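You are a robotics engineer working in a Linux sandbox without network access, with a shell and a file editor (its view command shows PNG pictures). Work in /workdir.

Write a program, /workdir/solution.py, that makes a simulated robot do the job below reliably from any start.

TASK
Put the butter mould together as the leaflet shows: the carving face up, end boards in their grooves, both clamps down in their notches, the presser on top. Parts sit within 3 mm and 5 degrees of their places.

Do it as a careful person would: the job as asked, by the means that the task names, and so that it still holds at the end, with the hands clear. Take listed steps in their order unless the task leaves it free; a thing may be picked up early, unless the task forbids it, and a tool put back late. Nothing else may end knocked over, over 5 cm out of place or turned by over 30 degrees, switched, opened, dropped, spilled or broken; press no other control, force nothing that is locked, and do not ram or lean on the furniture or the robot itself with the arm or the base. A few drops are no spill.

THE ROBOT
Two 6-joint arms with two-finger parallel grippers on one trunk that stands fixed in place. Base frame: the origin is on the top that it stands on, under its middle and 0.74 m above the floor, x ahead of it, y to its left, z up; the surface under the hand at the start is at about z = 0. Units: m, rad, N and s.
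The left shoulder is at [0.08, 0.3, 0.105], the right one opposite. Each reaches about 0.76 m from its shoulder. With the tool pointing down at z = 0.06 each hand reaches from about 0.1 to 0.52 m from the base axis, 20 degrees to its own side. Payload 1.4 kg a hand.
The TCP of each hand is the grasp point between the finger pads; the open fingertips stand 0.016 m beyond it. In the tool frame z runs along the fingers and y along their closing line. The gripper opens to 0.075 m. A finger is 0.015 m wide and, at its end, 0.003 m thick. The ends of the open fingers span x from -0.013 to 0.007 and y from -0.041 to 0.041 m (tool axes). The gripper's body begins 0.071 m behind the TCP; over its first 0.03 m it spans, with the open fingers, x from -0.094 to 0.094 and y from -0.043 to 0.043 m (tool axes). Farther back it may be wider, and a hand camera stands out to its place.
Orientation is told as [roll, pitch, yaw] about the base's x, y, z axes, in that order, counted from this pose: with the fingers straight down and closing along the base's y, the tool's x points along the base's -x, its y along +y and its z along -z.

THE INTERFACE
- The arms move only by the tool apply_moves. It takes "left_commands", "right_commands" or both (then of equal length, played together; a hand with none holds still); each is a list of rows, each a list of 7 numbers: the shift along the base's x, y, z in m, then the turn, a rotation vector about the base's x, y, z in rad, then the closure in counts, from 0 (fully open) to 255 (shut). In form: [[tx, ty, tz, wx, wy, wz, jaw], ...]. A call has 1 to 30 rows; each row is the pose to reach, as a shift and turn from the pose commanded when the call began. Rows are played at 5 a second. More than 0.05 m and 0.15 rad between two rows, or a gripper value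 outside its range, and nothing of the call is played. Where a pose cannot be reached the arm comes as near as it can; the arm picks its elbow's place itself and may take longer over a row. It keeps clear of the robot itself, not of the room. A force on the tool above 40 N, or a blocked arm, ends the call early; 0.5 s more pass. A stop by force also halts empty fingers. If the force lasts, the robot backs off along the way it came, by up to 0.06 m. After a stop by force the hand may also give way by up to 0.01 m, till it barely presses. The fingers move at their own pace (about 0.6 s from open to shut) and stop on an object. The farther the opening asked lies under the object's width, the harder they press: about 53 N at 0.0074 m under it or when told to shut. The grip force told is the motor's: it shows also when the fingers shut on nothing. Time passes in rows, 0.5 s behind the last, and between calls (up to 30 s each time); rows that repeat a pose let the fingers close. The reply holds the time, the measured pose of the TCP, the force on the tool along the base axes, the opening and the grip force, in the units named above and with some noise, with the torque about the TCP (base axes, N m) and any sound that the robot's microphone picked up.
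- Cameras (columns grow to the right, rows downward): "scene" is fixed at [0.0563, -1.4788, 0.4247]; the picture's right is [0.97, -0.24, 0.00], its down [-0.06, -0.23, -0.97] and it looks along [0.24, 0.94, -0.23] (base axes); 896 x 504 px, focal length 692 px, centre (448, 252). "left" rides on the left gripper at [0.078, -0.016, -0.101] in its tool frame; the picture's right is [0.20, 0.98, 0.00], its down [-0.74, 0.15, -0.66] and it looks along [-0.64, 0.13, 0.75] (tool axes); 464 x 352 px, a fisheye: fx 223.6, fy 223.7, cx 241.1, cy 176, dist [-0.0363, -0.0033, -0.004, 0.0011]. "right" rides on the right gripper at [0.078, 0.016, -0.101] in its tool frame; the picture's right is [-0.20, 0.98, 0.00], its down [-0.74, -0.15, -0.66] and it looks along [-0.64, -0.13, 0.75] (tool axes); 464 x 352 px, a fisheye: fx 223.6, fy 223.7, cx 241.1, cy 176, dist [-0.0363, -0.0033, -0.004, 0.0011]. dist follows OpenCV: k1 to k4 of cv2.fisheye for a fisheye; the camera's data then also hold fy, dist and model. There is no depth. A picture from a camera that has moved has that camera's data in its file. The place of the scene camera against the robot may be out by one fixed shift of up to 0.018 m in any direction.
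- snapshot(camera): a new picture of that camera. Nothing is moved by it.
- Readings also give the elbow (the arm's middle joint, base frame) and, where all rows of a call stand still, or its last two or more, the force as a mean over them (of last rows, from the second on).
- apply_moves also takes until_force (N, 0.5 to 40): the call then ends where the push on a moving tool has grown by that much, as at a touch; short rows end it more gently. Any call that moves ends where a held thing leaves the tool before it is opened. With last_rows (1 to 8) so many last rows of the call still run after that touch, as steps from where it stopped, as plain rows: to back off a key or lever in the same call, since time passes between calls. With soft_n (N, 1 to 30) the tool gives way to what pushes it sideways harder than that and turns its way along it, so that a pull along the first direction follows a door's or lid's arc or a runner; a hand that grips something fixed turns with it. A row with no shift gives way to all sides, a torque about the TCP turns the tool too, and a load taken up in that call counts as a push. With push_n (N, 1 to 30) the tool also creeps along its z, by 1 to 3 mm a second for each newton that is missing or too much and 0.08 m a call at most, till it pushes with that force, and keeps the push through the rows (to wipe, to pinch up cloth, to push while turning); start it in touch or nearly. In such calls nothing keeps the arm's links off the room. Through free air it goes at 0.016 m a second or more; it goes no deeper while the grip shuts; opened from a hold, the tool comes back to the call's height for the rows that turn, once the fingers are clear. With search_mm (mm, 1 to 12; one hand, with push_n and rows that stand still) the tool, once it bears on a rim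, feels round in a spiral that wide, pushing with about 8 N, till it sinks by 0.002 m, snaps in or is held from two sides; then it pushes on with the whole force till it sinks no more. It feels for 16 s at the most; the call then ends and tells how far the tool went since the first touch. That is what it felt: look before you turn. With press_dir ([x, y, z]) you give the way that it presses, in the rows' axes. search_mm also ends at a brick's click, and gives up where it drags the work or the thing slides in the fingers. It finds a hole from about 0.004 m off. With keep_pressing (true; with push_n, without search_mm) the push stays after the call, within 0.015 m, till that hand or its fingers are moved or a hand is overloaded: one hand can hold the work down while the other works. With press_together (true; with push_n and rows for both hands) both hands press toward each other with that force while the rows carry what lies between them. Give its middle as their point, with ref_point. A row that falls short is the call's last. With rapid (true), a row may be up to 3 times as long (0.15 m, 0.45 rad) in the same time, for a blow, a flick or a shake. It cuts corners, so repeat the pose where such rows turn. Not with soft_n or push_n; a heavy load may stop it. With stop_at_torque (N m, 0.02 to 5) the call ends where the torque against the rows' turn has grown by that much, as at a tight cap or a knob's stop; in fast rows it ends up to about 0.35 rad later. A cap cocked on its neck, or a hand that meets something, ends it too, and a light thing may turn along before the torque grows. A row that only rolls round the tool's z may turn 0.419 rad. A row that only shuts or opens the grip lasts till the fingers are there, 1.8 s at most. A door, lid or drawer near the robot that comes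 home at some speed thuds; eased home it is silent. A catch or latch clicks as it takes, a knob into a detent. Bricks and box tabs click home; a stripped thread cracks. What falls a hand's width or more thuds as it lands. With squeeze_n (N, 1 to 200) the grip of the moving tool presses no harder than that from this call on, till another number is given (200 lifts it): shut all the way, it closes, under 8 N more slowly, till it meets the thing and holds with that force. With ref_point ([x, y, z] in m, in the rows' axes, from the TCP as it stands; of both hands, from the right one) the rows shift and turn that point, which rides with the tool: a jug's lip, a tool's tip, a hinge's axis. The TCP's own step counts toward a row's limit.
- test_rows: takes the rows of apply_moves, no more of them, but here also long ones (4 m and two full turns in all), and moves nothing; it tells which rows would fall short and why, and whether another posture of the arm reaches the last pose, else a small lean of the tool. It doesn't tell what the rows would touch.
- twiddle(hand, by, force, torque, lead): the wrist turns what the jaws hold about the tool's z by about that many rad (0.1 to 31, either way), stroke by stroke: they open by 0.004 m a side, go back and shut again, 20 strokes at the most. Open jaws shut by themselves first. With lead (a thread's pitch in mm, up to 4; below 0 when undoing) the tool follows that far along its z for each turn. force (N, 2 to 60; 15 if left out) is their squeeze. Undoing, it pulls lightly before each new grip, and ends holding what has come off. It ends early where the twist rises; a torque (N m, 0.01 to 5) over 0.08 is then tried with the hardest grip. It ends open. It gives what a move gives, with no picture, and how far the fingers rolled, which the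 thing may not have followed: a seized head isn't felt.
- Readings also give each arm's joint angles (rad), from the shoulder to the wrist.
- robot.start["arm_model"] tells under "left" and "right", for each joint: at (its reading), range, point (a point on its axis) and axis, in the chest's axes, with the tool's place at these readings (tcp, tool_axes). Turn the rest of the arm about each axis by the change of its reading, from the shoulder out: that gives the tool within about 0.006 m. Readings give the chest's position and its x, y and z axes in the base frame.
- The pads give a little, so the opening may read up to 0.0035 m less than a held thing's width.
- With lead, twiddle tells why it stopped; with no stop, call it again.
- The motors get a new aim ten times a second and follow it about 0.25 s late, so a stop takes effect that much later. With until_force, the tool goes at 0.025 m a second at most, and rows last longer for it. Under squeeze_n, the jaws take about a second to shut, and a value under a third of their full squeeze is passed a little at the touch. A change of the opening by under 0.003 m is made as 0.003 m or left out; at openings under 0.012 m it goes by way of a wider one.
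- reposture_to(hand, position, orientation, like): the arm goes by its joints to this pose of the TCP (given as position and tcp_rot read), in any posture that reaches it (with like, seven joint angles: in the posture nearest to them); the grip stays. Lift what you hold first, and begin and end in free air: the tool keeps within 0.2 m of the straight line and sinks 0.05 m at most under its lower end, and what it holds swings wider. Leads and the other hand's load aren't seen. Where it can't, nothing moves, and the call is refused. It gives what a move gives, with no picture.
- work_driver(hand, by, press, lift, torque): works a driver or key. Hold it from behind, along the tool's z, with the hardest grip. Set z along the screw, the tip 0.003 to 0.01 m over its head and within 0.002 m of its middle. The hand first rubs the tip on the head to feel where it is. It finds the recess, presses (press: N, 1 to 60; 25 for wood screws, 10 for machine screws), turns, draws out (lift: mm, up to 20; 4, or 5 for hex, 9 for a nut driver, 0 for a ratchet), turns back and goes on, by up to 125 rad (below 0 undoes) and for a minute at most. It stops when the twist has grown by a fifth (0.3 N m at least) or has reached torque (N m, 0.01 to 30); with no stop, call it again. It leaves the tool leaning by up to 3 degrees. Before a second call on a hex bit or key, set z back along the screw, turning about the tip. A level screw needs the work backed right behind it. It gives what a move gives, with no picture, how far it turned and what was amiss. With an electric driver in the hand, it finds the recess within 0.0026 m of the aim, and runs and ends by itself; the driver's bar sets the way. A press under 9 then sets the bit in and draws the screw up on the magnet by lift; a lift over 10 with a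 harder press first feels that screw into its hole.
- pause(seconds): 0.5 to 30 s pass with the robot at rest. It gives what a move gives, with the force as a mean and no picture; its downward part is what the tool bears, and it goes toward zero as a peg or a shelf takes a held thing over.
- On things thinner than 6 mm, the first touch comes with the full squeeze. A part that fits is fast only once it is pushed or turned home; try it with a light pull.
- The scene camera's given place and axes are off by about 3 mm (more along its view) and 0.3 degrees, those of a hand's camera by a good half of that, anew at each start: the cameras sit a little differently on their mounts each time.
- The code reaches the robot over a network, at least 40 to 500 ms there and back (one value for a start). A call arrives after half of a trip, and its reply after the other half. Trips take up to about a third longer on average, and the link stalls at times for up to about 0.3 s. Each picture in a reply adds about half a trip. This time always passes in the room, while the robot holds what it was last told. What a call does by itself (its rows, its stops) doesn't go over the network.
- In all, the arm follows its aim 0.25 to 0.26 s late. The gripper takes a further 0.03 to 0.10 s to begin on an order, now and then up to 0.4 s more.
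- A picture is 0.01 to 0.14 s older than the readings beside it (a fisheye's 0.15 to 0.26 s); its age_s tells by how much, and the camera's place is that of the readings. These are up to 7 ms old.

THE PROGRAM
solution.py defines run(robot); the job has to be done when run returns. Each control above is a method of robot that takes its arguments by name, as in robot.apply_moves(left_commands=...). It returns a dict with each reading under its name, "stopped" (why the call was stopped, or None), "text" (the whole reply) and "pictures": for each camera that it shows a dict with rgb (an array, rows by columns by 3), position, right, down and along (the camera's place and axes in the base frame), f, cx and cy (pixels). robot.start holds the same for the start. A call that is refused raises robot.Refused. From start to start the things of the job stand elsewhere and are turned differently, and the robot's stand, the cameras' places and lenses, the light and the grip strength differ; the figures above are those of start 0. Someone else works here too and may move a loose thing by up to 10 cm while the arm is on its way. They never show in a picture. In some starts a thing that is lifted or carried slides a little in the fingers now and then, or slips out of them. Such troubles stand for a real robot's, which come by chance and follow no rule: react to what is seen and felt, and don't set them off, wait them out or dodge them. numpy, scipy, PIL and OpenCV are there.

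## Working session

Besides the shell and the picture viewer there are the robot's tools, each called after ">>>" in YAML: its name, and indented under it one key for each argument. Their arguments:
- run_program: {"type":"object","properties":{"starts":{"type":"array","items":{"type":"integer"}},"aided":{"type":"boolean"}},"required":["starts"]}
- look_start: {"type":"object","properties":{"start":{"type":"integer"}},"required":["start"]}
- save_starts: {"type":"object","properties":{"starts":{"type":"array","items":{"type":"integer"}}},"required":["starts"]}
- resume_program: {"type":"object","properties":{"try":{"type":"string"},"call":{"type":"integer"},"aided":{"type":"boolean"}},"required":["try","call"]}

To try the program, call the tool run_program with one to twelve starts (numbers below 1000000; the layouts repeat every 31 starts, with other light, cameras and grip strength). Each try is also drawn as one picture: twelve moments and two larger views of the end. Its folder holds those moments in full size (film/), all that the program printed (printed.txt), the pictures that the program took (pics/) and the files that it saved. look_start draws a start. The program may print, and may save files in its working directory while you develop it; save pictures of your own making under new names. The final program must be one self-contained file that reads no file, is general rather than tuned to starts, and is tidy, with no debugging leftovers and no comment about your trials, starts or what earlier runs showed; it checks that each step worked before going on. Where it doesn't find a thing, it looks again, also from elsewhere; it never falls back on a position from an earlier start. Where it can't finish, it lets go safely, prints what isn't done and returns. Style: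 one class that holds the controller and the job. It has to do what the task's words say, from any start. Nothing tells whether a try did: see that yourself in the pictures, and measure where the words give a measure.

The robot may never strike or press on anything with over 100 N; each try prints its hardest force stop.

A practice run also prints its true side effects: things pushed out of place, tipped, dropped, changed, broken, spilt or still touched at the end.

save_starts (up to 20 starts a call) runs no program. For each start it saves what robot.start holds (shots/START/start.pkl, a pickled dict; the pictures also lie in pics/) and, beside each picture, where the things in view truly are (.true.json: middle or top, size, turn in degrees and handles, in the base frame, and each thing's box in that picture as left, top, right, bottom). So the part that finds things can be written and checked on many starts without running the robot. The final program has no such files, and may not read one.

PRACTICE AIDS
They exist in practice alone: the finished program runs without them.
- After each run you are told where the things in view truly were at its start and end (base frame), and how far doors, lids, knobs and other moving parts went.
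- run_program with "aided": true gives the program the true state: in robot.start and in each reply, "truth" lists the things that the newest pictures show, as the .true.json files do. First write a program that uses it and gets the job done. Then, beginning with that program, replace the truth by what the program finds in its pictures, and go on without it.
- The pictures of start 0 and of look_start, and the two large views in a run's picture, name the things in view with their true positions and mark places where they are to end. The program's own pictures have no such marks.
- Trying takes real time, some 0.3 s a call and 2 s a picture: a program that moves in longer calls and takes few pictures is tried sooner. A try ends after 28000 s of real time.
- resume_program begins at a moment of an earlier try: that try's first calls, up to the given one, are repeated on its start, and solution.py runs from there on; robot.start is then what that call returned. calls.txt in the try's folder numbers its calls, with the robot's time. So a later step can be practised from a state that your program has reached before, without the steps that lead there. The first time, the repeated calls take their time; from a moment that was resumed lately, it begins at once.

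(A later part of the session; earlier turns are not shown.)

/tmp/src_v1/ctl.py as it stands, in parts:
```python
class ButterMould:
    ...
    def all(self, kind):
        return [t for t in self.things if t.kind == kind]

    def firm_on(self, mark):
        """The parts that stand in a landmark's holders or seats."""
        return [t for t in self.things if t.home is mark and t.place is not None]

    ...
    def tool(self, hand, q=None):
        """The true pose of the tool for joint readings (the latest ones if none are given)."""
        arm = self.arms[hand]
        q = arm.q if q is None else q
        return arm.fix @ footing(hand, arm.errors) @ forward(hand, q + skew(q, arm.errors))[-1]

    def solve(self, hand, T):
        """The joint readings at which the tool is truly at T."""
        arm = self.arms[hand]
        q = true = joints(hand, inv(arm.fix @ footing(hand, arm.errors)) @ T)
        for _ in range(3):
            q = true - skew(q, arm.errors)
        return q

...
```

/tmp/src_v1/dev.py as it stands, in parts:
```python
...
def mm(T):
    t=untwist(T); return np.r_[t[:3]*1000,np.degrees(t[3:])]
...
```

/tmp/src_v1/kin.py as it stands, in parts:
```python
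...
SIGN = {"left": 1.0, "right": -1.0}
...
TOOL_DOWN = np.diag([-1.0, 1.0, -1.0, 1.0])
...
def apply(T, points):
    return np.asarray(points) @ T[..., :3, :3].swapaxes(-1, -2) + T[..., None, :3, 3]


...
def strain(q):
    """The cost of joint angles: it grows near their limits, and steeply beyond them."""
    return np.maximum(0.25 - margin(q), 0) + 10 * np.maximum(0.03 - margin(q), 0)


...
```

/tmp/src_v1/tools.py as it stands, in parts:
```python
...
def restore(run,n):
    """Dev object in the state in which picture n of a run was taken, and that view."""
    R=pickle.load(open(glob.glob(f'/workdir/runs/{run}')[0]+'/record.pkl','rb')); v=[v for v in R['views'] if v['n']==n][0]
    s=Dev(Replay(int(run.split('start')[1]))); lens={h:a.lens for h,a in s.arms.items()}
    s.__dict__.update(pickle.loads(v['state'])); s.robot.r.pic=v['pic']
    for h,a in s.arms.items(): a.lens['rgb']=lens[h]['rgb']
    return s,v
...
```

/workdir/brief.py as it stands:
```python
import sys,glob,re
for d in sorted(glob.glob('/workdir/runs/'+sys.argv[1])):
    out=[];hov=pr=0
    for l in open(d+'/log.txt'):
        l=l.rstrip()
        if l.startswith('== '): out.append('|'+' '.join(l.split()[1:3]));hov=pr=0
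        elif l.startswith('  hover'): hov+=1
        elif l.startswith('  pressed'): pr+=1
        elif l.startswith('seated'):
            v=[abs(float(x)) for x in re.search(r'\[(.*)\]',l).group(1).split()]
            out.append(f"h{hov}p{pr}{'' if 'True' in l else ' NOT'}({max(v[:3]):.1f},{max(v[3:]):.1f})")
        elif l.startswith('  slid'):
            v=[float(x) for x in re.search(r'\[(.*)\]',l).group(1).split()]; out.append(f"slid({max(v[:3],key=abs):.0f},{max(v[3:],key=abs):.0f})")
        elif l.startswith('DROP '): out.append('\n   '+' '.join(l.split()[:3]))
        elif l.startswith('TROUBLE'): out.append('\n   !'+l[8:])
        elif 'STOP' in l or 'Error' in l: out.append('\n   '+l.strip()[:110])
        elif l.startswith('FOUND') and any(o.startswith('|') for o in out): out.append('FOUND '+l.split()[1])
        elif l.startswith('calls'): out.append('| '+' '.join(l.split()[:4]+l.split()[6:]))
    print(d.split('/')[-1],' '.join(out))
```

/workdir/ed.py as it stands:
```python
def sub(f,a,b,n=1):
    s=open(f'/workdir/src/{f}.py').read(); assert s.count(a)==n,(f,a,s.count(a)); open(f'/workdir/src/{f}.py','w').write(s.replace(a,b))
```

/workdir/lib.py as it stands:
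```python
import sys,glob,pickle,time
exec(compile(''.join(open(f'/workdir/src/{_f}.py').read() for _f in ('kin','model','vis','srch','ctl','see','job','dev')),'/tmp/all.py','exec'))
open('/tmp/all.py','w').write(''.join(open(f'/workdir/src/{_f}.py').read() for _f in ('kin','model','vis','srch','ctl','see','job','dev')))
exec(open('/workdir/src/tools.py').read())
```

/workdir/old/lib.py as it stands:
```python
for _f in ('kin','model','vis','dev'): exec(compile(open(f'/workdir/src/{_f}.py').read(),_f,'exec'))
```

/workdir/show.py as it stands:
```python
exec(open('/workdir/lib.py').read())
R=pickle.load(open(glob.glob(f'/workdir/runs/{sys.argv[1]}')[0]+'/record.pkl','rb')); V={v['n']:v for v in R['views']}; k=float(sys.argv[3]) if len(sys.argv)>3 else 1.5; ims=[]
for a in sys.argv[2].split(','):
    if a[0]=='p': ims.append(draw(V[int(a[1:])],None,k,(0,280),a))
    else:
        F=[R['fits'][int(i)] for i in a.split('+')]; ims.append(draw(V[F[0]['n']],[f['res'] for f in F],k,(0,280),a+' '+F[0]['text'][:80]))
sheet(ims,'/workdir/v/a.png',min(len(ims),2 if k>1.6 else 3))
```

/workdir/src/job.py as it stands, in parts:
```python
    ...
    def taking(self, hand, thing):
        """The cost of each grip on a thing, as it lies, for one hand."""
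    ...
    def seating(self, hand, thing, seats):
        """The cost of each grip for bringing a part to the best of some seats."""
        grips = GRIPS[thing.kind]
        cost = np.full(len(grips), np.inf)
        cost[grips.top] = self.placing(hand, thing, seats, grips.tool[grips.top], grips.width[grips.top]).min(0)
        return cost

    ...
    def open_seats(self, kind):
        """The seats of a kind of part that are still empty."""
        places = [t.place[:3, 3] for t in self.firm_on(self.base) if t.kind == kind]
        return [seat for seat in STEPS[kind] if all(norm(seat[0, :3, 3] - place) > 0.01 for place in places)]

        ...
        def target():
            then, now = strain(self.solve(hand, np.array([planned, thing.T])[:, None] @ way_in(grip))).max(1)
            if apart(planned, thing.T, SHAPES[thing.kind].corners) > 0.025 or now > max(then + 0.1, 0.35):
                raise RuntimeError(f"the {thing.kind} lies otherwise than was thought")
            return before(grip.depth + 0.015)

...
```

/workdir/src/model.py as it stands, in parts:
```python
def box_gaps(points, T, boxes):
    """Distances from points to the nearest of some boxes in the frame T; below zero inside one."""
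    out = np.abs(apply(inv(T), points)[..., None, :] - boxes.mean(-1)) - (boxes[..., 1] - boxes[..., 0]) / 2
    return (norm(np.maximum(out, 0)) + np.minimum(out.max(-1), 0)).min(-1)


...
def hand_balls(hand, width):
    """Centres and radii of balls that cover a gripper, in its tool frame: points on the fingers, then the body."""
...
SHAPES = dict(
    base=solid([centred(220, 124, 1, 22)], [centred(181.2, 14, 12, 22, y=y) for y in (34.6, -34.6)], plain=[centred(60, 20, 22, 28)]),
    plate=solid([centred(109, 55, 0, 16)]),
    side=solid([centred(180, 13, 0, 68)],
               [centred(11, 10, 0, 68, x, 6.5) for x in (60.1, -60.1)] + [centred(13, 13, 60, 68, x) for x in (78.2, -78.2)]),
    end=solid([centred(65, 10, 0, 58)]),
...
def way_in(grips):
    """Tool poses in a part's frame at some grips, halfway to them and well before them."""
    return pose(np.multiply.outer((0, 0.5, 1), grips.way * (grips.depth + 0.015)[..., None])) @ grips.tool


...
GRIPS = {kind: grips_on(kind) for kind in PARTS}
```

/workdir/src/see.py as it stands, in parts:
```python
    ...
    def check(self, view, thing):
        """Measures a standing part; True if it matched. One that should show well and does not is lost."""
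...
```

```bash
cd /workdir && python3 brief.py '022_start117' | cut -c1-300; grep -n "PATIENCE =" src/*.py; grep -n "TROUBLE" runs/022_start117/log.txt | head -8; awk '/== base/{f=1} f' runs/022_start117/log.txt | cut -c1-200 | head -90
```

```text
022_start117 |base left |plate right 
   !the base is not where it was @ 41 FOUND base slid(2,-0) 
   !the base is not where it was @ 45 FOUND base 
   !the base is not where it was @ 49 FOUND base 
   !the base is not where it was @ 53 FOUND base 
   !the base is not where it was @ 57 FOUND base 
   !the base is not where it was @ 61 FOUND base h1p1(0.2,0.2) |side left 
   DROP side 0.055 
   !the side slipped out of the left hand @ 92 FOUND side |side left h1p1(0.8,0.4) |side left h2p1(0.5,0.1) |end left h1p1(0.3,0.5) |end left h1p1(0.6,0.2) |clamp right 
   !the clamp is not where it was @ 202 FOUND clamp |clamp right h2p1(0.6,0.4) |clamp left 
   DROP clamp 0.048 
   !the clamp slipped out of the left hand @ 255 FOUND clamp |clamp right 
   DROP clamp 0.054 
   !the clamp slipped out of the right hand @ 269 FOUND clamp |clamp right |hand over 
   !the hands cannot meet at the clamp @ 280 |hand over h2p1(0.3,0.4) |presser right h1p1(1.0,0.4) | calls 341 pics 97 cpu 109
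src/kin.py:23:PATIENCE = 10
62:TROUBLE the base is not where it was @ 41
70:TROUBLE the base is not where it was @ 45
79:TROUBLE the base is not where it was @ 49
89:TROUBLE the base is not where it was @ 53
98:TROUBLE the base is not where it was @ 57
107:TROUBLE the base is not where it was @ 61
148:TROUBLE the side slipped out of the left hand @ 92
301:TROUBLE the clamp is not where it was @ 202
== base left cost 1.84 to [ 0.19 -0.04  0.    0.    0.   -0.  ] @ 12
  fit 52 pic 4 call 15 left base:0.99/125 s 84.1 d [ 7.37 -8.71 -2.53 -0.62  2.81 -1.78]
  fit 53 pic 5 call 17 left base:0.96/141 s 84.4 d [-0.04  0.23  0.97  0.09  0.06  0.06]
  at grip @ 19 [-1.    0.1  -0.17 -0.01 -0.05 -0.08] w 0.066 F [-1.8, 2.8, -0.9] bias [ 0.  -0.  -0.1  0.1  0.   0.1]
  gripped @ 20 [-0.09  0.31 -0.44 -0.12  0.02  0.02] w 0.0552 F [-2.0, 1.7, 0.7] bias [ 0.  -0.  -0.1  0.1  0.   0.1]
   truth base [201. -43.  14.] yaw -180.0 tilt 0
  fit 54 pic 6 call 24 left base:0.95/136 s 80.1 d [-0.92 -3.09 -1.05 -0.13  0.47 -0.  ]
  fit 55 pic 7 call 26 left base:0.95/92 s 59.5 d [-1.14 -0.05 -0.19  0.14  0.11  0.06]
  fit 56 pic 8 call 29 right base:0.99/91 s 69.7 d [ 0.11 -3.34  2.1  -0.16 -0.26 -0.11]
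== plate right cost 1.64 grip [-0.03  0.    0.02  0.41 -0.    3.11] 0.069 @ 29
  fit 57 pic 9 call 32 right tray:0.96/19 clamp:0.00/0 clamp:0.97/41 s 46.3 d [-0.64  5.95  4.68 -0.56  0.11 -0.14]
  fit 58 pic 9 call 32 right plate:0.86/23 s 8.5 d [-0.84  0.35  2.48 -0.08  0.68  0.21]
  fit 59 pic 9 call 32 right plate:1.00/23 s 17.9 d [ 0.09 -0.85  7.77 -4.32 -0.97 -0.33]
  carving [0.16] eye [ 0.07 -0.01  0.2 ] @ 32
  fit 60 pic 10 call 34 right tray:1.00/10 clamp:0.00/0 clamp:0.99/31 s 33.6 d [ 0.63 -0.32  0.53  0.16 -0.05  0.01]
  fit 61 pic 10 call 34 right plate:0.98/33 s 27.6 d [ 0.21 -0.31  0.95 -0.2  -1.02  0.03]
  fit 62 pic 10 call 34 right plate:0.98/34 s 29.7 d [ 0.35 -0.88  1.89 -2.97 -1.43 -0.06]
  carving [0.25 0.21] eye [ 0.07 -0.01  0.12] @ 34
  at grip @ 36 [-0.58 -0.67  0.26  0.1   0.09 -0.04] w 0.0691 F [2.6, 0.0, 1.1] bias [ 0.   0.   0.  -0.   0.   0.1]
  gripped @ 37 [-0.69 -0.13  0.64  0.04 -0.03 -0.02] w 0.0547 F [1.3, 1.1, 0.3] bias [ 0.   0.   0.  -0.   0.   0.1]
   truth clamp [ 267. -269.   32.] yaw -90.0 tilt 40
   truth plate [197. -45. 128.] yaw 0.0 tilt 4
  fit 63 pic 11 call 41 right plate:0.84/36 s 16.6 d [ 1.45 -0.58  0.53 -0.09 -0.16 -0.26]
  fit 64 pic 11 call 41 right plate:0.84/36 s 19.1 d [ 1.56 -0.61  0.65 -0.16 -0.19 -0.25]
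  fit 65 pic 11 call 41 right base:1.00/18 s 17.4 d [-0.91  1.46 -0.03  0.24  0.02  0.11]
TROUBLE the base is not where it was @ 41
   truth plate [ 167. -139.  251.] yaw -28.0 tilt 61
  base? [1.] [39.53] score 30 @ 43
FOUND base [203.86 -43.39   0.     0.     0.    -0.14] @ 43
  fit 68 pic 13 call 45 right plate:0.87/36 s 17.9 d [ 1.46 -0.61  0.6  -0.12 -0.11 -0.25]
  fit 69 pic 13 call 45 right plate:0.88/36 s 20.9 d [ 1.54 -0.66  0.8  -0.25 -0.   -0.22]
  slid [ 1.54 -0.66  0.8  -0.25 -0.   -0.22] @ 45
  fit 70 pic 13 call 45 right base:1.00/16 s 15.7 d [ 0.01  0.19  0.92 -0.07 -0.19  0.25]
TROUBLE the base is not where it was @ 45
   truth plate [ 254. -149.  223.] yaw -26.0 tilt 68
  base? [1.] [92.42] score 66 @ 47
  base? [1.] [92.42] score 66 @ 47
  base? [1.] [93.12] score 66 @ 47
FOUND base [202.78 -43.85   0.     0.     0.    -0.2 ] @ 47
  fit 81 pic 15 call 49 right plate:0.88/35 s 19.8 d [ 0.   -0.01  0.02 -0.22 -0.12 -0.08]
  fit 82 pic 15 call 49 right plate:0.88/35 s 19.8 d [ 0.02 -0.01  0.01 -0.22 -0.2  -0.1 ]
  fit 83 pic 15 call 49 right base:1.00/16 s 15.9 d [-0.6   0.32  0.4   0.02 -0.1   0.21]
TROUBLE the base is not where it was @ 49
   truth plate [226. -13. 333.] yaw -41.0 tilt 49
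  base? [1.] [71.2] score 54 @ 51
  base? [1.] [71.2] score 54 @ 51
  base? [1.] [71.2] score 54 @ 51
FOUND base [203.56 -43.87   0.     0.     0.    -0.28] @ 51
   truth plate [202. -44. 130.] yaw -1.0 tilt 4
  fit 90 pic 17 call 53 right plate:0.91/37 s 22.7 d [ 0.04 -0.05  0.09 -0.39 -0.03 -0.05]
  fit 91 pic 17 call 53 right plate:0.91/37 s 22.7 d [ 0.04 -0.06  0.11 -0.41 -0.02 -0.04]
  fit 92 pic 17 call 53 right base:1.00/18 s 16.7 d [-0.32  1.38  0.32 -0.01 -0.17  0.27]
TROUBLE the base is not where it was @ 53
   truth plate [161. 109. 195.] yaw -31.0 tilt 33
  base? [1.] [107.] score 76 @ 55
  base? [1.] [106.99] score 76 @ 55
FOUND base [202.32 -44.14   0.     0.     0.     0.  ] @ 55
   truth plate [199. -39. 128.] yaw 0.0 tilt 3
  fit 101 pic 19 call 57 right plate:0.91/37 s 22.0 d [ 0.03 -0.07  0.14 -0.36  0.02 -0.05]
  fit 102 pic 19 call 57 right plate:0.91/37 s 22.2 d [ 0.03 -0.08  0.17 -0.4   0.07 -0.04]
  fit 103 pic 19 call 57 right base:1.00/17 s 15.9 d [ 0.75 -1.17  0.07  0.12 -0.12 -0.41]
TROUBLE the base is not where it was @ 57
   truth plate [ 341. -153.  337.] yaw -62.0 tilt 60
  base? [0.99] [68.26] score 51 @ 59
  base? [0.99] [68.26] score 51 @ 59
  base? [0.99] [68.27] score 51 @ 59
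FOUND base [202.02 -44.43   0.     0.     0.    -0.17] @ 59
  fit 112 pic 21 call 61 right plate:0.91/36 s 21.3 d [ 0.04 -0.06  0.08 -0.35  0.01  0.02]
  fit 113 pic 21 call 61 right plate:0.91/36 s 21.3 d [ 0.04 -0.06  0.1  -0.36  0.04  0.02]
  fit 114 pic 21 call 61 right base:1.00/15 s 14.6 d [-0.29 -0.03  0.65  0.01 -0.24  0.06]
TROUBLE the base is not where it was @ 61
   truth plate [360. -53. 208.] yaw 129.0 tilt 34
  base? [0.94] [56.68] score 35 @ 64
  base? [0.94] [56.68] score 35 @ 64
FOUND base [202.44 -44.74   0.     0.     0.     0.39] @ 64
   truth plate [201. -45. 125.] yaw 1.0 tilt 2
  fit 125 pic 23 call 67 right plate:0.87/37 s 20.3 d [ 0.07  0.02 -0.11 -0.22  0.04  0.06]
  fit 126 pic 23 call 67 right plate:0.88/37 s 21.1 d [ 0.07  0.07 -0.18 -0.17 -0.04 -0.01]
  fit 127 pic 23 call 67 right base:1.00/26 s 20.0 d [-0.96  0.33 -0.18  0.13  0.26 -0.42]
   truth plate [201. -44.  55.] yaw 1.0 tilt 3
  fit 128 pic 24 call 69 right plate:0.93/36 s 18.5 d [ 0.1  -0.01 -0.01 -0.24 -0.07 -0.11]
  fit 129 pic 24 call 69 right plate:0.93/36 s 18.5 d [ 0.11 -0.01 -0.02 -0.23 -0.11 -0.11]
  fit 130 pic 24 call 69 right base:1.00/54 s 42.0 d [-0.66  0.57 -0.06  0.11  0.03  0.16]
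   truth plate [201. -44.  41.] yaw 0.0 tilt 3
  fit 131 pic 25 call 74 right plate:0.95/37 s 19.6 d [ 0.13 -0.02  0.04 -0.22  0.   -0.03]
  fit 132 pic 25 call 74 right plate:0.96/37 s 19.6 d [ 0.13 -0.02  0.05 -0.24  0.01 -0.03]
  fit 133 pic 25 call 74 right base:0.99/63 s 47.5 d [-0.1  -0.03  0.59 -0.05  0.07  0.03]
  hover @ 74 [-0.28  0.82 10.29 -0.    0.12  0.03] w 0.0547 F [1.8, 1.2, 0.1] bias [ 0.  -0.2 -0.  -0.1  0.1 -0.1]
  sunk to -0.001 @ 75 [-0.05  0.43  0.53 -0.05  0.1   0.37] w 0.0547 F [0.6, 2.2, 3.0] bias [ 0.  -0.2 -0.  -0.1  0.1 -0.1]
  sunk to -0.004 @ 76 [-0.86  0.19  0.29 -0.38  0.42  0.36] w 0.0547 F [2.3, 2.6, 2.9] bias [ 0.  -0.2 -0.  -0.1  0.1 -0.1]
```

```bash
cd /workdir && python3 - <<'E'
from ed import sub
sub('see','''            if thing.lost or not (located if thing is mark else self.check(view, thing)):
''','''            hidden = located is None and arm.held is not None
            if thing.lost or not (located or hidden if thing is mark else self.check(view, thing)):
''')
E
grep -c "base is not where" runs/01[6-9]*/printed.txt runs/02*/printed.txt | grep -v ":0"; python3 brief.py '022_start120' | cut -c1-300;  awk '/DROP clamp/{f++} f>=2' runs/022_start120/log.txt | cut -c1-170 | grep -v "^  fit" | head -70
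```

```text
runs/016_start82/printed.txt:11
runs/017_start88/printed.txt:1
runs/018_start94/printed.txt:1
runs/018_start95/printed.txt:1
runs/018_start96/printed.txt:1
runs/022_start117/printed.txt:6
022_start120 |base left |plate right h1p1(0.3,0.1) |side left h2p1(0.3,0.5) |side left h1p1(0.3,0.2) |end left h1p1(0.6,0.2) |end left h1p1(0.0,0.3) |clamp right 
   DROP clamp 0.056 
   !the clamp slipped out of the right hand @ 169 FOUND clamp |clamp right 
   DROP clamp 0.058 
   !the clamp slipped out of the right hand @ 201 FOUND clamp |clamp right slid(4,1) h2p1(0.6,0.2) |clamp right 
   !the fingers met something on their way to the clamp @ 242 |clamp right 
   !no hand can get at the clamp @ 242 FOUND clamp |clamp right 
   !the fingers met something on their way to the clamp @ 258 |clamp right 
   !the fingers met something on their way to the clamp @ 268 |clamp right 
   !the fingers met something on their way to the clamp @ 278 |clamp right 
   !the fingers met something on their way to the clamp @ 288 |clamp right 
   !the fingers met something on their way to the clamp @ 298 |clamp right 
   !the fingers met something on their way to the clamp @ 308 |clamp right 
   !the fingers met something on their way to the clamp @ 318 | calls 321 pics 82 cpu 123
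DROP clamp 0.058 [ 172.92 -502.51   62.01   -0.44    0.86  -90.2 ]
TROUBLE the clamp slipped out of the right hand @ 201
   truth clamp [ 180. -497.   34.] yaw -90.0 tilt 0
  clamp? match 0.96 cover 25 score 20 colour 0.74 room -3 @ 203
FOUND clamp [ 172.05 -502.54   -0.04   -0.55   -1.41  -90.02] @ 203
== clamp right cost 0.19 grip [-0.02  0.    0.05  0.   -0.17  0.  ] 0.034 @ 203
  at grip @ 210 [-0.46 -0.02 -0.49  0.02  0.01 -0.1 ] w 0.0336 F [-1.0, -0.5, 0.6] bias [-0.1  0.2 -0.2 -0.2  0.  -0.1]
  gripped @ 211 [-0.52 -0.07 -0.52  0.02  0.01 -0.1 ] w 0.011 F [-1.3, 0.7, -0.3] bias [-0.1  0.2 -0.2 -0.2  0.  -0.1]
   truth clamp [121. -33. 138.] yaw 91.0 tilt 2
  slid [-2.9   0.06  3.85 -0.23  0.77  0.11] @ 215
   truth clamp [122. -26. 122.] yaw 91.0 tilt 1
   truth clamp [122. -27. 110.] yaw 91.0 tilt 1
  hover @ 222 [-0.67 -0.11 42.16 -0.23 -0.09 -0.01] w 0.011 F [-0.5, -0.3, -0.8] bias [ 0.1 -0.1 -0.  -0.  -0.   0. ]
  sunk to 0.030 @ 223 [ 0.09  0.64 29.88 -0.17 -0.03  0.29] w 0.011 F [0.6, 3.0, 0.6] bias [ 0.1 -0.1 -0.  -0.  -0.   0. ]
   truth clamp [122. -25.  80.] yaw 91.0 tilt 1
  hover @ 227 [ 1.31  0.08 11.88  0.1  -0.06  0.07] w 0.011 F [0.6, 1.2, 0.6] bias [ 0.1 -0.1  0.1  0.  -0.1  0.1]
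  sunk to 0.000 @ 228 [ 1.5   0.28  0.52 -0.09 -0.29 -0.01] w 0.011 F [0.4, 1.9, 0.9] bias [ 0.1 -0.1  0.1  0.  -0.1  0.1]
  sunk to -0.004 @ 229 [ 2.3  -0.33 -0.17 -0.13 -0.54  0.1 ] w 0.011 F [-0.1, 0.0, 1.2] bias [ 0.1 -0.1  0.1  0.  -0.1  0.1]
   truth clamp [123. -24.  68.] yaw 91.0 tilt 0
  pressed @ 230 [ 1.55 -0.56 -0.21  0.06 -0.32  0.34] w 0.011 F [-0.1, 0.0, 1.2] bias [ 0.1 -0.1  0.1  0.  -0.1  0.1]
seated clamp True [ 0.46 -0.62 -0.22  0.07 -0.06 -0.24] @ 233
== clamp right cost 3.87 grip [ 0.01  0.01  0.04 -1.53  0.41 -0.41] 0.030 @ 233
   ODD 239 [('right hand out of reach, approached as far as the arm can', "row 1 (row 1: the arm would meet the robot's body; short by 0.009 m and 0.0 rad)")]
   ODD 240 [('right hand out of reach, approached as far as the arm can', "row 1 (row 1: the arm would meet the robot's body; short by 0.015 m and 0.07 rad)")]
   ODD 241 [('right hand out of reach, approached as far as the arm can', "row 1 (row 1: the arm would meet the robot's body; short by 0.011 m and 0.052 rad)")]
  at grip @ 241 [  7.82   4.27 -21.23  -1.    -0.34  -0.02] w 0.029 F [1.1, -0.4, 3.4] bias [ 0.5  1.3  1.7 -1.7 -0.8  0.4]
TROUBLE the fingers met something on their way to the clamp @ 242
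== clamp right cost 5.30 grip [ 0.01  0.01  0.04 -1.53  0.41 -0.41] 0.043 @ 242
TROUBLE no hand can get at the clamp @ 242
   ODD 243 [('right hand out of reach, approached as far as the arm can', 'row 5 (row 5: joint 4 at its end (1 is at the shoulder); short by 0.012 m and 0.0 rad)')]
  clamp? match 0.69 cover 21 score 7 colour 0.83 room 0 @ 247
  clamp? match 0.78 cover 16 score 5 colour 0.82 room 10 @ 247
  clamp? match 0.64 cover 17 score 5 colour 0.91 room -4 @ 247
  clamp? match 0.84 cover 10 score 4 colour 1.00 room 36 @ 247
  clamp? match 0.70 cover 11 score 3 colour 0.91 room -8 @ 247
no clamp [ 158.42 -375.64   21.12   78.91  -79.9   -60.39] @ 247
  clamp? match 0.84 cover 24 score 13 colour 0.92 room 2 @ 250
FOUND clamp [ 159.65 -376.01   23.43   80.62  -79.8   -61.42] @ 250
== clamp right cost 3.01 grip [ 0.01  0.01  0.04 -1.53  0.41 -0.41] 0.043 @ 250
   ODD 253 [('right hand out of reach, approached as far as the arm can', "row 9 (row 9: the arm would meet the robot's body; short by 0.004 m and 0.0 rad)")]
   ODD 255 [('right hand out of reach, approached as far as the arm can', "row 1 (row 1: the arm would meet the robot's body; short by 0.006 m and 0.0 rad)")]
   ODD 256 [('right hand out of reach, approached as far as the arm can', "row 1 (row 1: the arm would meet the robot's body; short by 0.019 m and 0.087 rad)")]
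   ODD 257 [('right hand out of reach, approached as far as the arm can', "row 1 (row 1: the arm would meet the robot's body; short by 0.007 m and 0.035 rad)")]
  at grip @ 257 [ 23.31  11.68 -38.14  -1.31   0.17   1.11] w 0.0436 F [-0.4, -1.1, 3.7] bias [ 0.5  1.7  1.7 -1.7 -1.1 -0.6]
TROUBLE the fingers met something on their way to the clamp @ 258
== clamp right cost 2.41 grip [ 0.01  0.01  0.04 -1.53  0.41 -0.41] 0.043 @ 258
   ODD 259 [('right hand out of reach, approached as far as the arm can', 'row 3 (row 3: joint 4 at its end (1 is at the shoulder); short by 0.006 m and 0.0 rad)')]
   ODD 263 [('right hand out of reach, approached as far as the arm can', "row 8 (row 8: the arm would meet the robot's body; short by 0.008 m and 0.0 rad)")]
   ODD 265 [('right hand out of reach, approached as far as the arm can', "row 1 (row 1: the arm would meet the robot's body; short by 0.005 m and 0.0 rad)")]
   ODD 266 [('right hand out of reach, approached as far as the arm can', "row 1 (row 1: the arm would meet the robot's body; short by 0.02 m and 0.087 rad)")]
   ODD 267 [('right hand out of reach, approached as far as the arm can', "row 1 (row 1: the arm would meet the robot's body; short by 0.008 m and 0.035 rad)")]
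  at grip @ 267 [ 24.86  11.83 -40.12  -1.28   0.19   1.07] w 0.0436 F [-0.1, 0.8, 3.4] bias [ 0.6  1.7  1.7 -1.7 -1.  -0.4]
TROUBLE the fingers met something on their way to the clamp @ 268
== clamp right cost 2.73 grip [ 0.01  0.01  0.04 -1.53  0.41 -0.41] 0.043 @ 268
   ODD 269 [('right hand out of reach, approached as far as the arm can', 'row 3 (row 3: joint 4 at its end (1 is at the shoulder); short by 0.009 m and 0.0 rad)')]
   ODD 273 [('right hand out of reach, approached as far as the arm can', "row 8 (row 8: the arm would meet the robot's body; short by 0.009 m and 0.0 rad)")]
   ODD 275 [('right hand out of reach, approached as far as the arm can', "row 1 (row 1: the arm would meet the robot's body; short by 0.004 m and 0.0 rad)")]
   ODD 276 [('right hand out of reach, approached as far as the arm can', "row 1 (row 1: the arm would meet the robot's body; short by 0.018 m and 0.087 rad)")]
   ODD 277 [('right hand out of reach, approached as far as the arm can', "row 3 (row 3: the arm would meet the robot's body; short by 0.003 m and 0.017 rad)")]
  at grip @ 277 [ 34.95  12.38 -39.21  -0.66   2.83   1.74] w 0.0434 F [0.1, -4.8, 9.4] bias [ 0.6  1.7  1.7 -1.7  0.6 -0.1]
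TROUBLE the fingers met something on their way to the clamp @ 278
== clamp right cost 2.91 grip [ 0.01  0.01  0.04 -1.53  0.41 -0.41] 0.043 @ 278
   ODD 279 [('right hand out of reach, approached as far as the arm can', 'row 3 (row 3: joint 4 at its end (1 is at the shoulder); short by 0.005 m and 0.0 rad)')]
   ODD 283 [('right hand out of reach, approached as far as the arm can', "row 8 (row 8: the arm would meet the robot's body; short by 0.014 m and 0.0 rad)")]
   ODD 285 [('right hand out of reach, approached as far as the arm can', "row 2 (row 2: the arm would meet the robot's body; short by 0.007 m and 0.0 rad)")]
   ODD 286 [('right hand out of reach, approached as far as the arm can', "row 1 (row 1: the arm would meet the robot's body; short by 0.02 m and 0.087 rad)")]
   ODD 287 [('right hand out of reach, approached as far as the arm can', "row 3 (row 3: the arm would meet the robot's body; short by 0.008 m and 0.035 rad)")]
  at grip @ 287 [ 32.16  10.87 -42.57  -0.23   2.08   1.06] w 0.0436 F [-2.7, -5.4, 7.7] bias [ 0.7  1.7  1.7 -1.7  0.6  0.3]
TROUBLE the fingers met something on their way to the clamp @ 288
== clamp right cost 3.41 grip [ 0.01  0.01  0.04 -1.53  0.41 -0.41] 0.043 @ 288
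```

```bash
cd /workdir && python3 brief.py '022_start123' | cut -c1-300; grep -n -B22 -A22 "STOP" runs/022_start123/log.txt | cut -c1-170
```

```text
022_start123 |base left |plate right 
   DROP plate 0.073 
   !the plate slipped out of the right hand @ 43 FOUND plate |plate right slid(2,-2) slid(3,-2) slid(-4,2) h3p1(0.3,0.4) |side left h2p1(0.3,0.1) |side left 
   DROP side 0.053 
   !the side slipped out of the left hand @ 117 FOUND side |side left 
   DROP side 0.05 
   !the side slipped out of the left hand @ 131 FOUND side |side left h1p1(0.1,0.1) |end left h2p1(0.4,0.3) |plate left 
   STOP 196 stopped in row 2 (left hand): the force on the tool passed its limit at 46 N (the readings are from a 
   !the left arm was stopped: stopped in row 2 (left hand): the force on the tool passed its limit at 46 N (the readings are from after the stop); the commanded pose is now the measured one @ 196 |end left h1p1(0.2,0.2) |clamp right h2p1(0.5,0.3) |clamp left h2p1 NOT(1.7,2.2) 
   !the clamp does not sit in its seat @ 280 |clamp left h2p1(0.4,0.3) |presser right 
   !the presser lies otherwise than was thought @ 309 |presser right slid(2,-0) slid(2,1) slid(-4,1) h2p1(1.6,0.7) | calls 345 pics 93 cpu 100
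247-  sunk to 0.050 @ 184 [ 0.78  0.4  48.85 -0.11 -0.27  0.05] w 0.009 F [1.1, -1.4, 1.1] bias [ 0.1 -0.1 -0.  -0.2 -0.   0.1]
248-  sunk to 0.036 @ 185 [-0.2  -0.35 34.84 -0.13  0.04  0.12] w 0.009 F [-1.1, 1.1, -1.8] bias [ 0.1 -0.1 -0.  -0.2 -0.   0.1]
249-  sunk to -0.004 @ 186 [-1.98  1.6   0.04 -0.07  0.68  0.16] w 0.009 F [2.4, 0.0, 0.9] bias [ 0.1 -0.1 -0.  -0.2 -0.   0.1]
250-   truth end [174.  65.  51.] yaw 136.0 tilt 0
251-  fit 292 pic 49 call 187 left none
252-  fit 293 pic 49 call 187 left none
253-  fit 294 pic 49 call 187 left base:0.84/74 side:0.91/12 side:0.96/47 s 72.0 d [0.75 0.57 0.69 0.13 0.11 0.01]
254-  pressed @ 187 [-1.71  0.22  0.02 -0.08  0.53 -0.71] w 0.009 F [2.4, 0.0, 0.9] bias [ 0.1 -0.1 -0.  -0.2 -0.   0.1]
255-  fit 295 pic 50 call 190 left base:0.83/64 side:0.97/63 side:0.96/60 s 108.2 d [-0.05 -0.32 -0.01 -0.09  0.08 -0.1 ]
256-  fit 296 pic 50 call 190 left end:1.00/15 s 8.4 d [ 0.14  0.07 -0.38  0.08 -0.18 -0.22]
257-  fit 297 pic 50 call 190 left end:0.99/16 s 8.9 d [ 0.04 -0.02 -0.6   0.03 -0.15 -0.42]
258-  fit 298 pic 50 call 190 left end:0.94/15 s 7.1 d [ 3.01  0.4  -0.78  0.52  0.21 -0.14]
259-seated end True [-0.12  0.3  -0.38  0.09 -0.18  0.28] @ 190
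260-== plate left cost 3.88 grip [-0.03  0.    0.02  0.    0.    0.  ] 0.063 @ 190
261-  fit 299 pic 51 call 192 left base:0.95/61 side:0.93/35 side:0.88/45 end:0.96/17 s 93.7 d [-0.24  0.04  0.69 -0.22  0.12 -0.26]
262-  fit 300 pic 51 call 192 left plate:0.54/14 s -2.6 d [ 1.3  -1.27  1.12  0.26 -0.67 -0.16]
263-  fit 301 pic 51 call 192 left plate:0.94/24 s 9.6 d [ 1.32 -4.52  1.02 -0.66 -2.08 -0.3 ]
264-  carving [0.15 0.33] eye [-0.1  -0.01  0.22] @ 192
265-  fit 302 pic 52 call 194 left base:0.97/39 side:0.94/42 side:0.91/60 end:0.92/19 s 93.4 d [-0.3   1.21 -0.9   0.04  0.07 -0.01]
266-  fit 303 pic 52 call 194 left plate:0.87/23 s 8.6 d [-0.13 -0.31  0.42  0.14  0.1  -0.12]
267-  fit 304 pic 52 call 194 left plate:0.89/23 s 9.1 d [-0.96 -0.54  2.24  0.37  1.56  0.31]
268-  carving [0.2 0.2] eye [-0.11 -0.01  0.17] @ 194
269:   STOP 196 stopped in row 2 (left hand): the force on the tool passed its limit at 46 N (the readings are from after the stop); the commanded pose is now the measure
270-TROUBLE the left arm was stopped: stopped in row 2 (left hand): the force on the tool passed its limit at 46 N (the readings are from after the stop); the commanded p
271-== end left cost 0.26 grip [ 0.   -0.    0.04  1.07 -0.    2.95] 0.034 @ 196
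272-  fit 305 pic 53 call 200 left rack:1.00/22 end:0.97/26 s 41.7 d [-1.03 -1.9   0.56 -0.01  0.13  0.01]
273-  fit 306 pic 53 call 200 left end:0.97/26 s 19.8 d [-0.05  0.04 -0.02  0.04  0.01 -0.05]
274-  fit 307 pic 53 call 200 left end:0.97/26 s 20.5 d [-0.66 -0.03 -0.37  0.04  0.2  -0.12]
275-  fit 308 pic 54 call 202 left rack:1.00/24 end:0.95/28 s 44.4 d [ 0.44 -0.35 -0.46  0.1  -0.08  0.05]
276-  fit 309 pic 54 call 202 left end:0.95/28 s 20.9 d [-0.35 -0.02 -0.05  0.    0.21 -0.06]
277-  fit 310 pic 54 call 202 left end:0.96/29 s 22.0 d [-0.89 -0.06 -0.32  0.04  0.28 -0.12]
278-  at grip @ 204 [ 0.73  0.4  -0.52  0.17  0.01  0.12] w 0.0339 F [4.6, 1.7, 1.0] bias [-0.1 -0.   0.1 -0.  -0.   0. ]
279-  gripped @ 205 [ 0.67  0.24 -0.38  0.2  -0.01  0.08] w 0.009 F [-0.2, -0.7, -0.1] bias [-0.1 -0.   0.1 -0.  -0.   0. ]
280-   truth end [260. 153. 141.] yaw 136.0 tilt 1
281-  fit 311 pic 55 call 209 left end:0.94/21 s 13.9 d [-0.04 -0.4   0.07 -0.24  0.02 -0.05]
282-  fit 312 pic 55 call 209 left end:0.95/20 s 12.7 d [-2.13 -0.52  0.7  -0.26  1.24 -0.23]
283-  fit 313 pic 55 call 209 left base:0.99/8 side:0.93/58 side:0.99/46 end:0.99/12 plate:1.00/14 s 87.2 d [ 0.09  0.52  0.8   0.   -0.02 -0.01]
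284-   truth end [257. 154. 126.] yaw 136.0 tilt 1
285-  fit 314 pic 56 call 211 left end:0.92/21 s 12.5 d [-0.03 -0.38  0.06 -0.15  0.    0.04]
286-  fit 315 pic 56 call 211 left end:0.99/20 s 13.6 d [-1.96 -0.54 -0.08 -0.11  0.13 -0.16]
287-  fit 316 pic 56 call 211 left base:1.00/7 side:0.94/58 side:0.99/51 end:0.94/12 plate:0.96/14 s 89.9 d [-0.09 -0.28 -0.31  0.07  0.   -0.01]
288-   truth end [257. 152. 116.] yaw 136.0 tilt 0
289-  fit 317 pic 57 call 215 left end:0.94/20 s 12.1 d [ 0.01 -0.35  0.04 -0.13 -0.02 -0.07]
290-  fit 318 pic 57 call 215 left end:0.94/20 s 12.1 d [-1.88 -0.53  0.07 -0.11  0.3  -0.2 ]
291-  fit 319 pic 57 call 215 left base:1.00/11 side:0.96/58 side:0.98/46 end:0.98/12 plate:1.00/3 s 82.8 d [-0.33  0.11  0.41 -0.07 -0.03  0.02]
```

```bash
cd /workdir && sed -n 150,247p runs/022_start123/log.txt | grep -E "plate|==|truth|seated" | cut -c1-180; grep "truth plate" runs/022_start123/log.txt | tail -4
```

```text
seated side True [-0.11 -0.34 -0.04 -0.03 -0.14 -0.08] @ 106
== side left cost 0.04 grip [-0.    0.    0.05  0.   -0.26  0.  ] 0.036 @ 106
   truth side [387. 595.  44.] yaw 99.0 tilt 19
== side left cost 0.34 grip [-0.01  0.    0.05 -0.81  0.    3.03] 0.036 @ 119
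   truth side [378. 589.  42.] yaw 99.0 tilt 0
== side left cost 0.13 grip [-0.03  0.    0.05  0.   -0.26  0.  ] 0.036 @ 133
   truth side [193. 140. 145.] yaw -134.0 tilt 1
  fit 258 pic 38 call 146 left base:0.97/52 side:0.97/68 plate:0.91/16 s 86.9 d [-0.33 -0.54 -1.2   0.01  0.05 -0.26]
   truth side [191. 137.  87.] yaw -134.0 tilt 1
  fit 261 pic 39 call 148 left base:0.90/52 side:0.92/71 plate:0.96/21 s 85.2 d [ 0.15 -0.   -0.04  0.   -0.04  0.09]
   truth side [192. 133.  60.] yaw -134.0 tilt 0
  fit 264 pic 40 call 153 left base:0.92/58 side:0.97/68 plate:0.98/19 s 87.5 d [ 0.08  0.53  0.96  0.03 -0.16  0.1 ]
   truth side [192. 133.  46.] yaw -134.0 tilt 0
  fit 267 pic 41 call 156 left base:0.83/61 side:0.98/64 plate:0.75/18 s 73.3 d [-0.4  -0.46 -0.38  0.01  0.06  0.01]
  fit 268 pic 42 call 159 left base:0.93/60 side:0.95/65 plate:0.91/24 s 85.6 d [-0.12 -0.    0.07 -0.    0.14 -0.02]
seated side True [-0.13 -0.11 -0.12  0.08 -0.14  0.1 ] @ 159
== end left cost 0.11 grip [ 0.   -0.    0.04  0.94 -0.    3.  ] 0.034 @ 159
   truth end [174.  68. 142.] yaw 136.0 tilt 1
  fit 279 pic 45 call 173 left base:0.86/50 side:0.98/70 side:0.98/53 plate:0.76/16 s 109.6 d [ 0.02 -0.12 -0.29 -0.1  -0.05 -0.03]
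   truth end [172.  68. 127.] yaw 136.0 tilt 1
  fit 282 pic 46 call 175 left base:0.92/53 side:0.98/70 side:0.97/58 plate:0.72/13 s 117.9 d [ 0.    0.23  0.25 -0.01 -0.12  0.01]
   truth end [172.  67. 115.] yaw 136.0 tilt 0
  fit 285 pic 47 call 180 left base:0.91/58 side:0.92/68 side:0.95/60 plate:0.43/11 s 110.3 d [ 0.19 -0.05 -0.1   0.08  0.01 -0.02]
  fit 287 pic 47 call 180 left plate:0.43/11 s -1.3 d [ 0.02 -0.1   0.14 -0.04 -0.41 -0.08]
  fit 288 pic 47 call 180 left plate:0.90/12 s 5.5 d [-0.09  4.03 -3.02  0.41  0.03  0.02]
   truth plate [215. 107.  45.] yaw -134.0 tilt 1
   truth plate [219. 107.  39.] yaw -134.0 tilt 1
   truth plate [219. 106.  33.] yaw -134.0 tilt 2
   truth plate [219. 107.  30.] yaw -134.0 tilt 0
```

```bash
cd /workdir && python3 show.py 022_start123 282,286,288,300,301,303 1.3; grep -n "seated plate" runs/022_start123/log.txt; grep -h "plate:0\.[0-5][0-9]*/\(9\|1[0-9]\|2[0-9]\) " runs/0{18,20,21,22}_*/log.txt | grep "base:" | cut -c1-150
```

```text
112:seated plate True [ 0.14  0.23  0.27 -0.43 -0.26  0.01] @ 76
  fit 263 pic 69 call 240 right base:0.73/43 side:1.00/2 end:0.16/5 end:0.39/2 clamp:0.84/10 clamp:0.75/18 plate:0.04/15 s 14.9 d [-0.36  0.12 -0.01  
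  fit 223 pic 33 call 127 left base:0.92/43 side:0.92/65 plate:0.59/17 s 64.0 d [-0.45  0.03 -0.35 -0.04  0.12 -0.15]
  fit 285 pic 47 call 180 left base:0.91/58 side:0.92/68 side:0.95/60 plate:0.43/11 s 110.3 d [ 0.19 -0.05 -0.1   0.08  0.01 -0.02]
```

View /workdir/v/a.png

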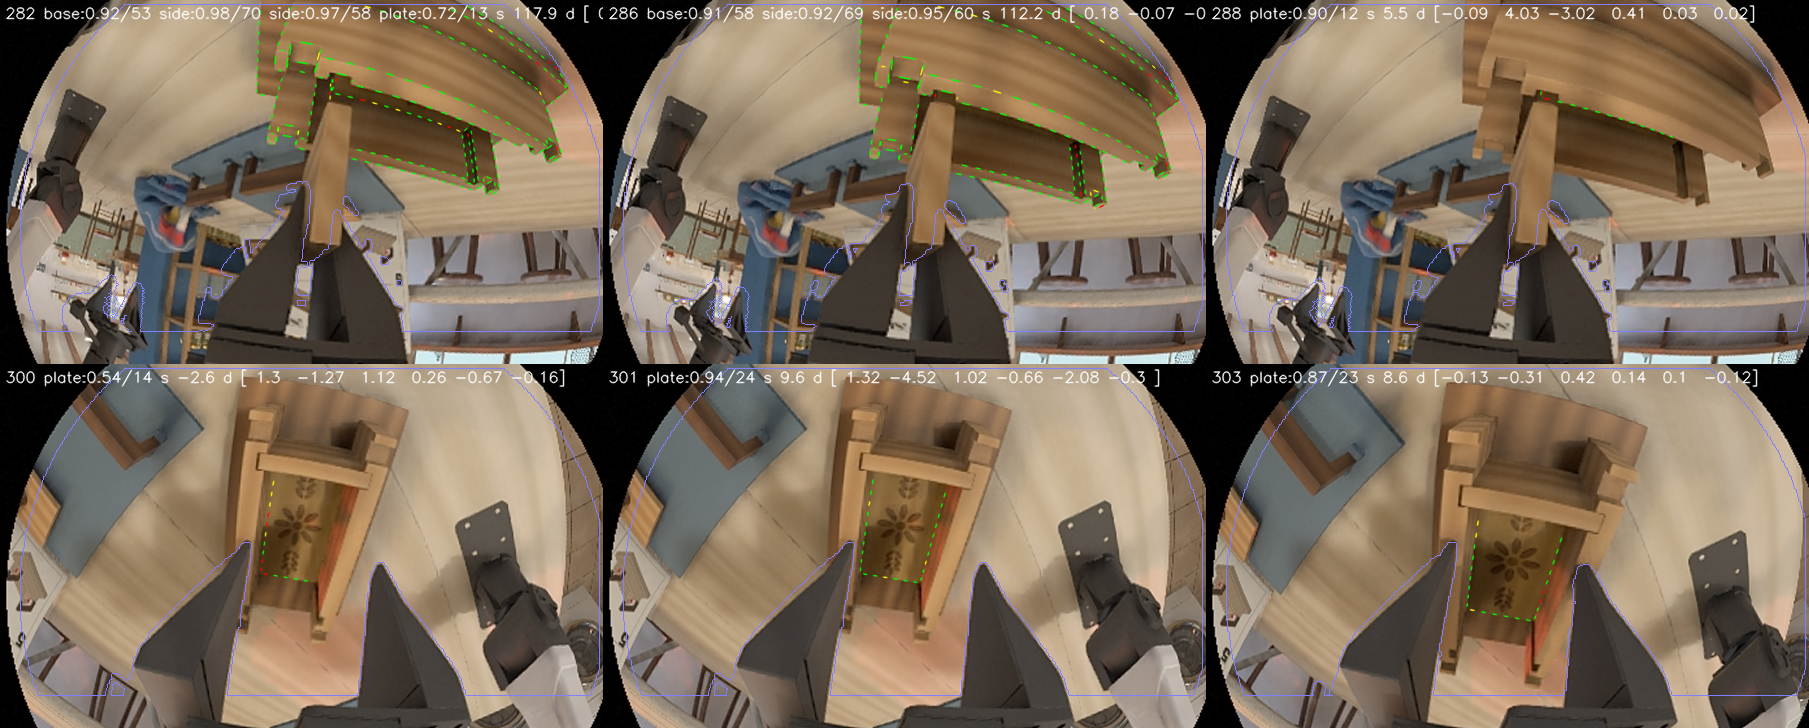

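```bash
cd /workdir && python3 - <<'E'
from ed import sub
sub('model','''LOCKS = dict(plate="end", side="clamp", end="presser")''','''LOCKS = dict(plate="side", side="clamp", end="presser")''')
sub('job','''        def target():
            then, now =''','''        def target():
            if thing in self.firm_on(self.base):
                raise RuntimeError(f"the {thing.kind} sits in its seat after all")
            then, now =''')
E
python3 show.py 022_start117 p8,57+59,60+61,p11 1.7
cat > /tmp/t15.py <<'E'
import os; os.chdir('/workdir')
exec(open('lib.py').read())
for n in (9,10):
    s,v=restore('022_start117',n); t=s.all('plate')[0]; G=GRIPS['plate']
    print(n,[ (t.kind,mm(t.T)) for t in s.things if t.kind in('clamp','plate','presser')])
    for h in SIGN:
        take=s.taking(h,t); seat=s.seating(h,t,s.open_seats('plate')[0]); cost=take+seat
        for i in np.argsort(cost)[:4]:
            g=G[i]; T=t.T@way_in(g); c,r=hand_balls(h,g.opening); P=apply(T,c)
            print(h,mm(g.tool@TOOL_DOWN),round(g.opening,3),'take',round(take[i],2),'seat',round(seat[i],2),'own',round(g.cost,2),'strain',strain(s.solve(h,T)).max().round(2),{o.kind+str(o.number):round(1000*(box_gaps(P,o.T,SHAPES[o.kind].boxes)-r).min(),1) for o in s.things if o.kind in('clamp','presser','tray')})
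E
python3 /tmp/t15.py
```

```text
9 [('clamp', array([ 279.41, -400.85,    8.  ,   -0.  ,   -0.  ,  -90.36])), ('clamp', array([ 280.28, -268.81,    8.  ,   -0.1 ,    0.1 ,  -90.28])), ('presser', array([ 424.05, -403.35,   15.96,   -5.06,    7.82,  -93.5 ])), ('plate', array([ 349.76, -255.58,   -1.52,    8.62,   -1.74,  -62.6 ]))]
left [-39.7    0.    19.49   0.   -35.     0.  ] 0.069 take 2.44 seat 3.34 own 0.17 strain 0.37 {'tray5': np.float64(-3.8), 'clamp6': np.float64(86.6), 'clamp7': np.float64(-4.4), 'presser9': np.float64(112.6)}
left [-39.7    0.    19.49   0.   -35.     0.  ] 0.063 take 2.77 seat 3.34 own 0.23 strain 0.37 {'tray5': np.float64(-3.4), 'clamp6': np.float64(88.4), 'clamp7': np.float64(-5.0), 'presser9': np.float64(111.9)}
left [-40.8    0.    19.34   0.   -40.     0.  ] 0.069 take 2.45 seat 4.04 own 0.18 strain 0.05 {'tray5': np.float64(-3.9), 'clamp6': np.float64(91.5), 'clamp7': np.float64(-5.0), 'presser9': np.float64(115.4)}
left [-25.54   0.    19.34   0.   -40.     0.  ] 0.069 take 2.96 seat 3.71 own 0.14 strain 0.15 {'tray5': np.float64(-3.3), 'clamp6': np.float64(79.5), 'clamp7': np.float64(-5.9), 'presser9': np.float64(100.9)}
right [-26.38   0.    19.05  23.49  -0.   178.46] 0.069 take 1.62 seat 0.02 own 0.12 strain 0.05 {'tray5': np.float64(-3.6), 'clamp6': np.float64(51.8), 'clamp7': np.float64(-2.7), 'presser9': np.float64(32.3)}
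right [-29.13   0.    18.14   7.85  -0.   179.83] 0.069 take 1.65 seat 0.02 own 0.09 strain 0.0 {'tray5': np.float64(-3.5), 'clamp6': np.float64(55.2), 'clamp7': np.float64(-3.5), 'presser9': np.float64(52.1)}
right [ -5.47   0.    19.33   0.   -20.     0.  ] 0.063 take 1.66 seat 0.02 own 0.11 strain 0.0 {'tray5': np.float64(-3.3), 'clamp6': np.float64(58.2), 'clamp7': np.float64(-3.5), 'presser9': np.float64(68.1)}
right [-27.74   0.    18.65   0.    10.     0.  ] 0.063 take 1.66 seat 0.02 own 0.16 strain 0.0 {'tray5': np.float64(-3.0), 'clamp6': np.float64(45.1), 'clamp7': np.float64(-1.4), 'presser9': np.float64(34.5)}
10 [('clamp', array([ 279.11, -402.1 ,    8.  ,   -0.  ,   -0.  ,  -90.45])), ('clamp', array([ 280.19, -270.12,    8.  ,    0.24,   -0.23,  -90.42])), ('presser', array([ 423.74, -404.84,   15.96,   -5.05,    7.83,  -93.59])), ('plate', array([ 348.22, -258.24,    6.05,    4.22,   -0.22,  -63.07]))]
left [-39.7    0.    19.49   0.   -35.     0.  ] 0.063 take 2.69 seat 3.34 own 0.23 strain 0.21 {'tray5': np.float64(0.1), 'clamp6': np.float64(92.9), 'clamp7': np.float64(-5.1), 'presser9': np.float64(113.3)}
left [-39.7    0.    19.49   0.   -35.     0.  ] 0.069 take 2.71 seat 3.34 own 0.17 strain 0.21 {'tray5': np.float64(-0.1), 'clamp6': np.float64(91.0), 'clamp7': np.float64(-5.3), 'presser9': np.float64(114.1)}
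left [-40.8    0.    19.34   0.   -40.     0.  ] 0.069 take 2.06 seat 4.04 own 0.18 strain 0.04 {'tray5': np.float64(0.1), 'clamp6': np.float64(94.8), 'clamp7': np.float64(-4.3), 'presser9': np.float64(116.1)}
left [-25.54   0.    19.34   0.   -40.     0.  ] 0.063 take 2.41 seat 3.71 own 0.2 strain 0.14 {'tray5': np.float64(-0.2), 'clamp6': np.float64(85.2), 'clamp7': np.float64(-4.8), 'presser9': np.float64(100.7)}
right [-25.05   0.    19.33  31.26  -0.   177.27] 0.063 take 0.44 seat 0.02 own 0.19 strain 0.1 {'tray5': np.float64(-1.0), 'clamp6': np.float64(59.7), 'clamp7': np.float64(5.2), 'presser9': np.float64(30.2)}
right [-23.76   0.    19.49  38.96  -0.   175.73] 0.069 take 0.46 seat 0.02 own 0.14 strain 0.17 {'tray5': np.float64(-1.0), 'clamp6': np.float64(54.9), 'clamp7': np.float64(5.2), 'presser9': np.float64(19.9)}
right [-26.38   0.    19.05  23.49  -0.   178.46] 0.063 take 0.46 seat 0.02 own 0.18 strain 0.03 {'tray5': np.float64(-1.2), 'clamp6': np.float64(61.1), 'clamp7': np.float64(2.2), 'presser9': np.float64(40.0)}
right [-25.05   0.    19.33  31.26  -0.   177.27] 0.069 take 0.47 seat 0.02 own 0.13 strain 0.1 {'tray5': np.float64(-1.2), 'clamp6': np.float64(59.7), 'clamp7': np.float64(3.3), 'presser9': np.float64(30.2)}
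```

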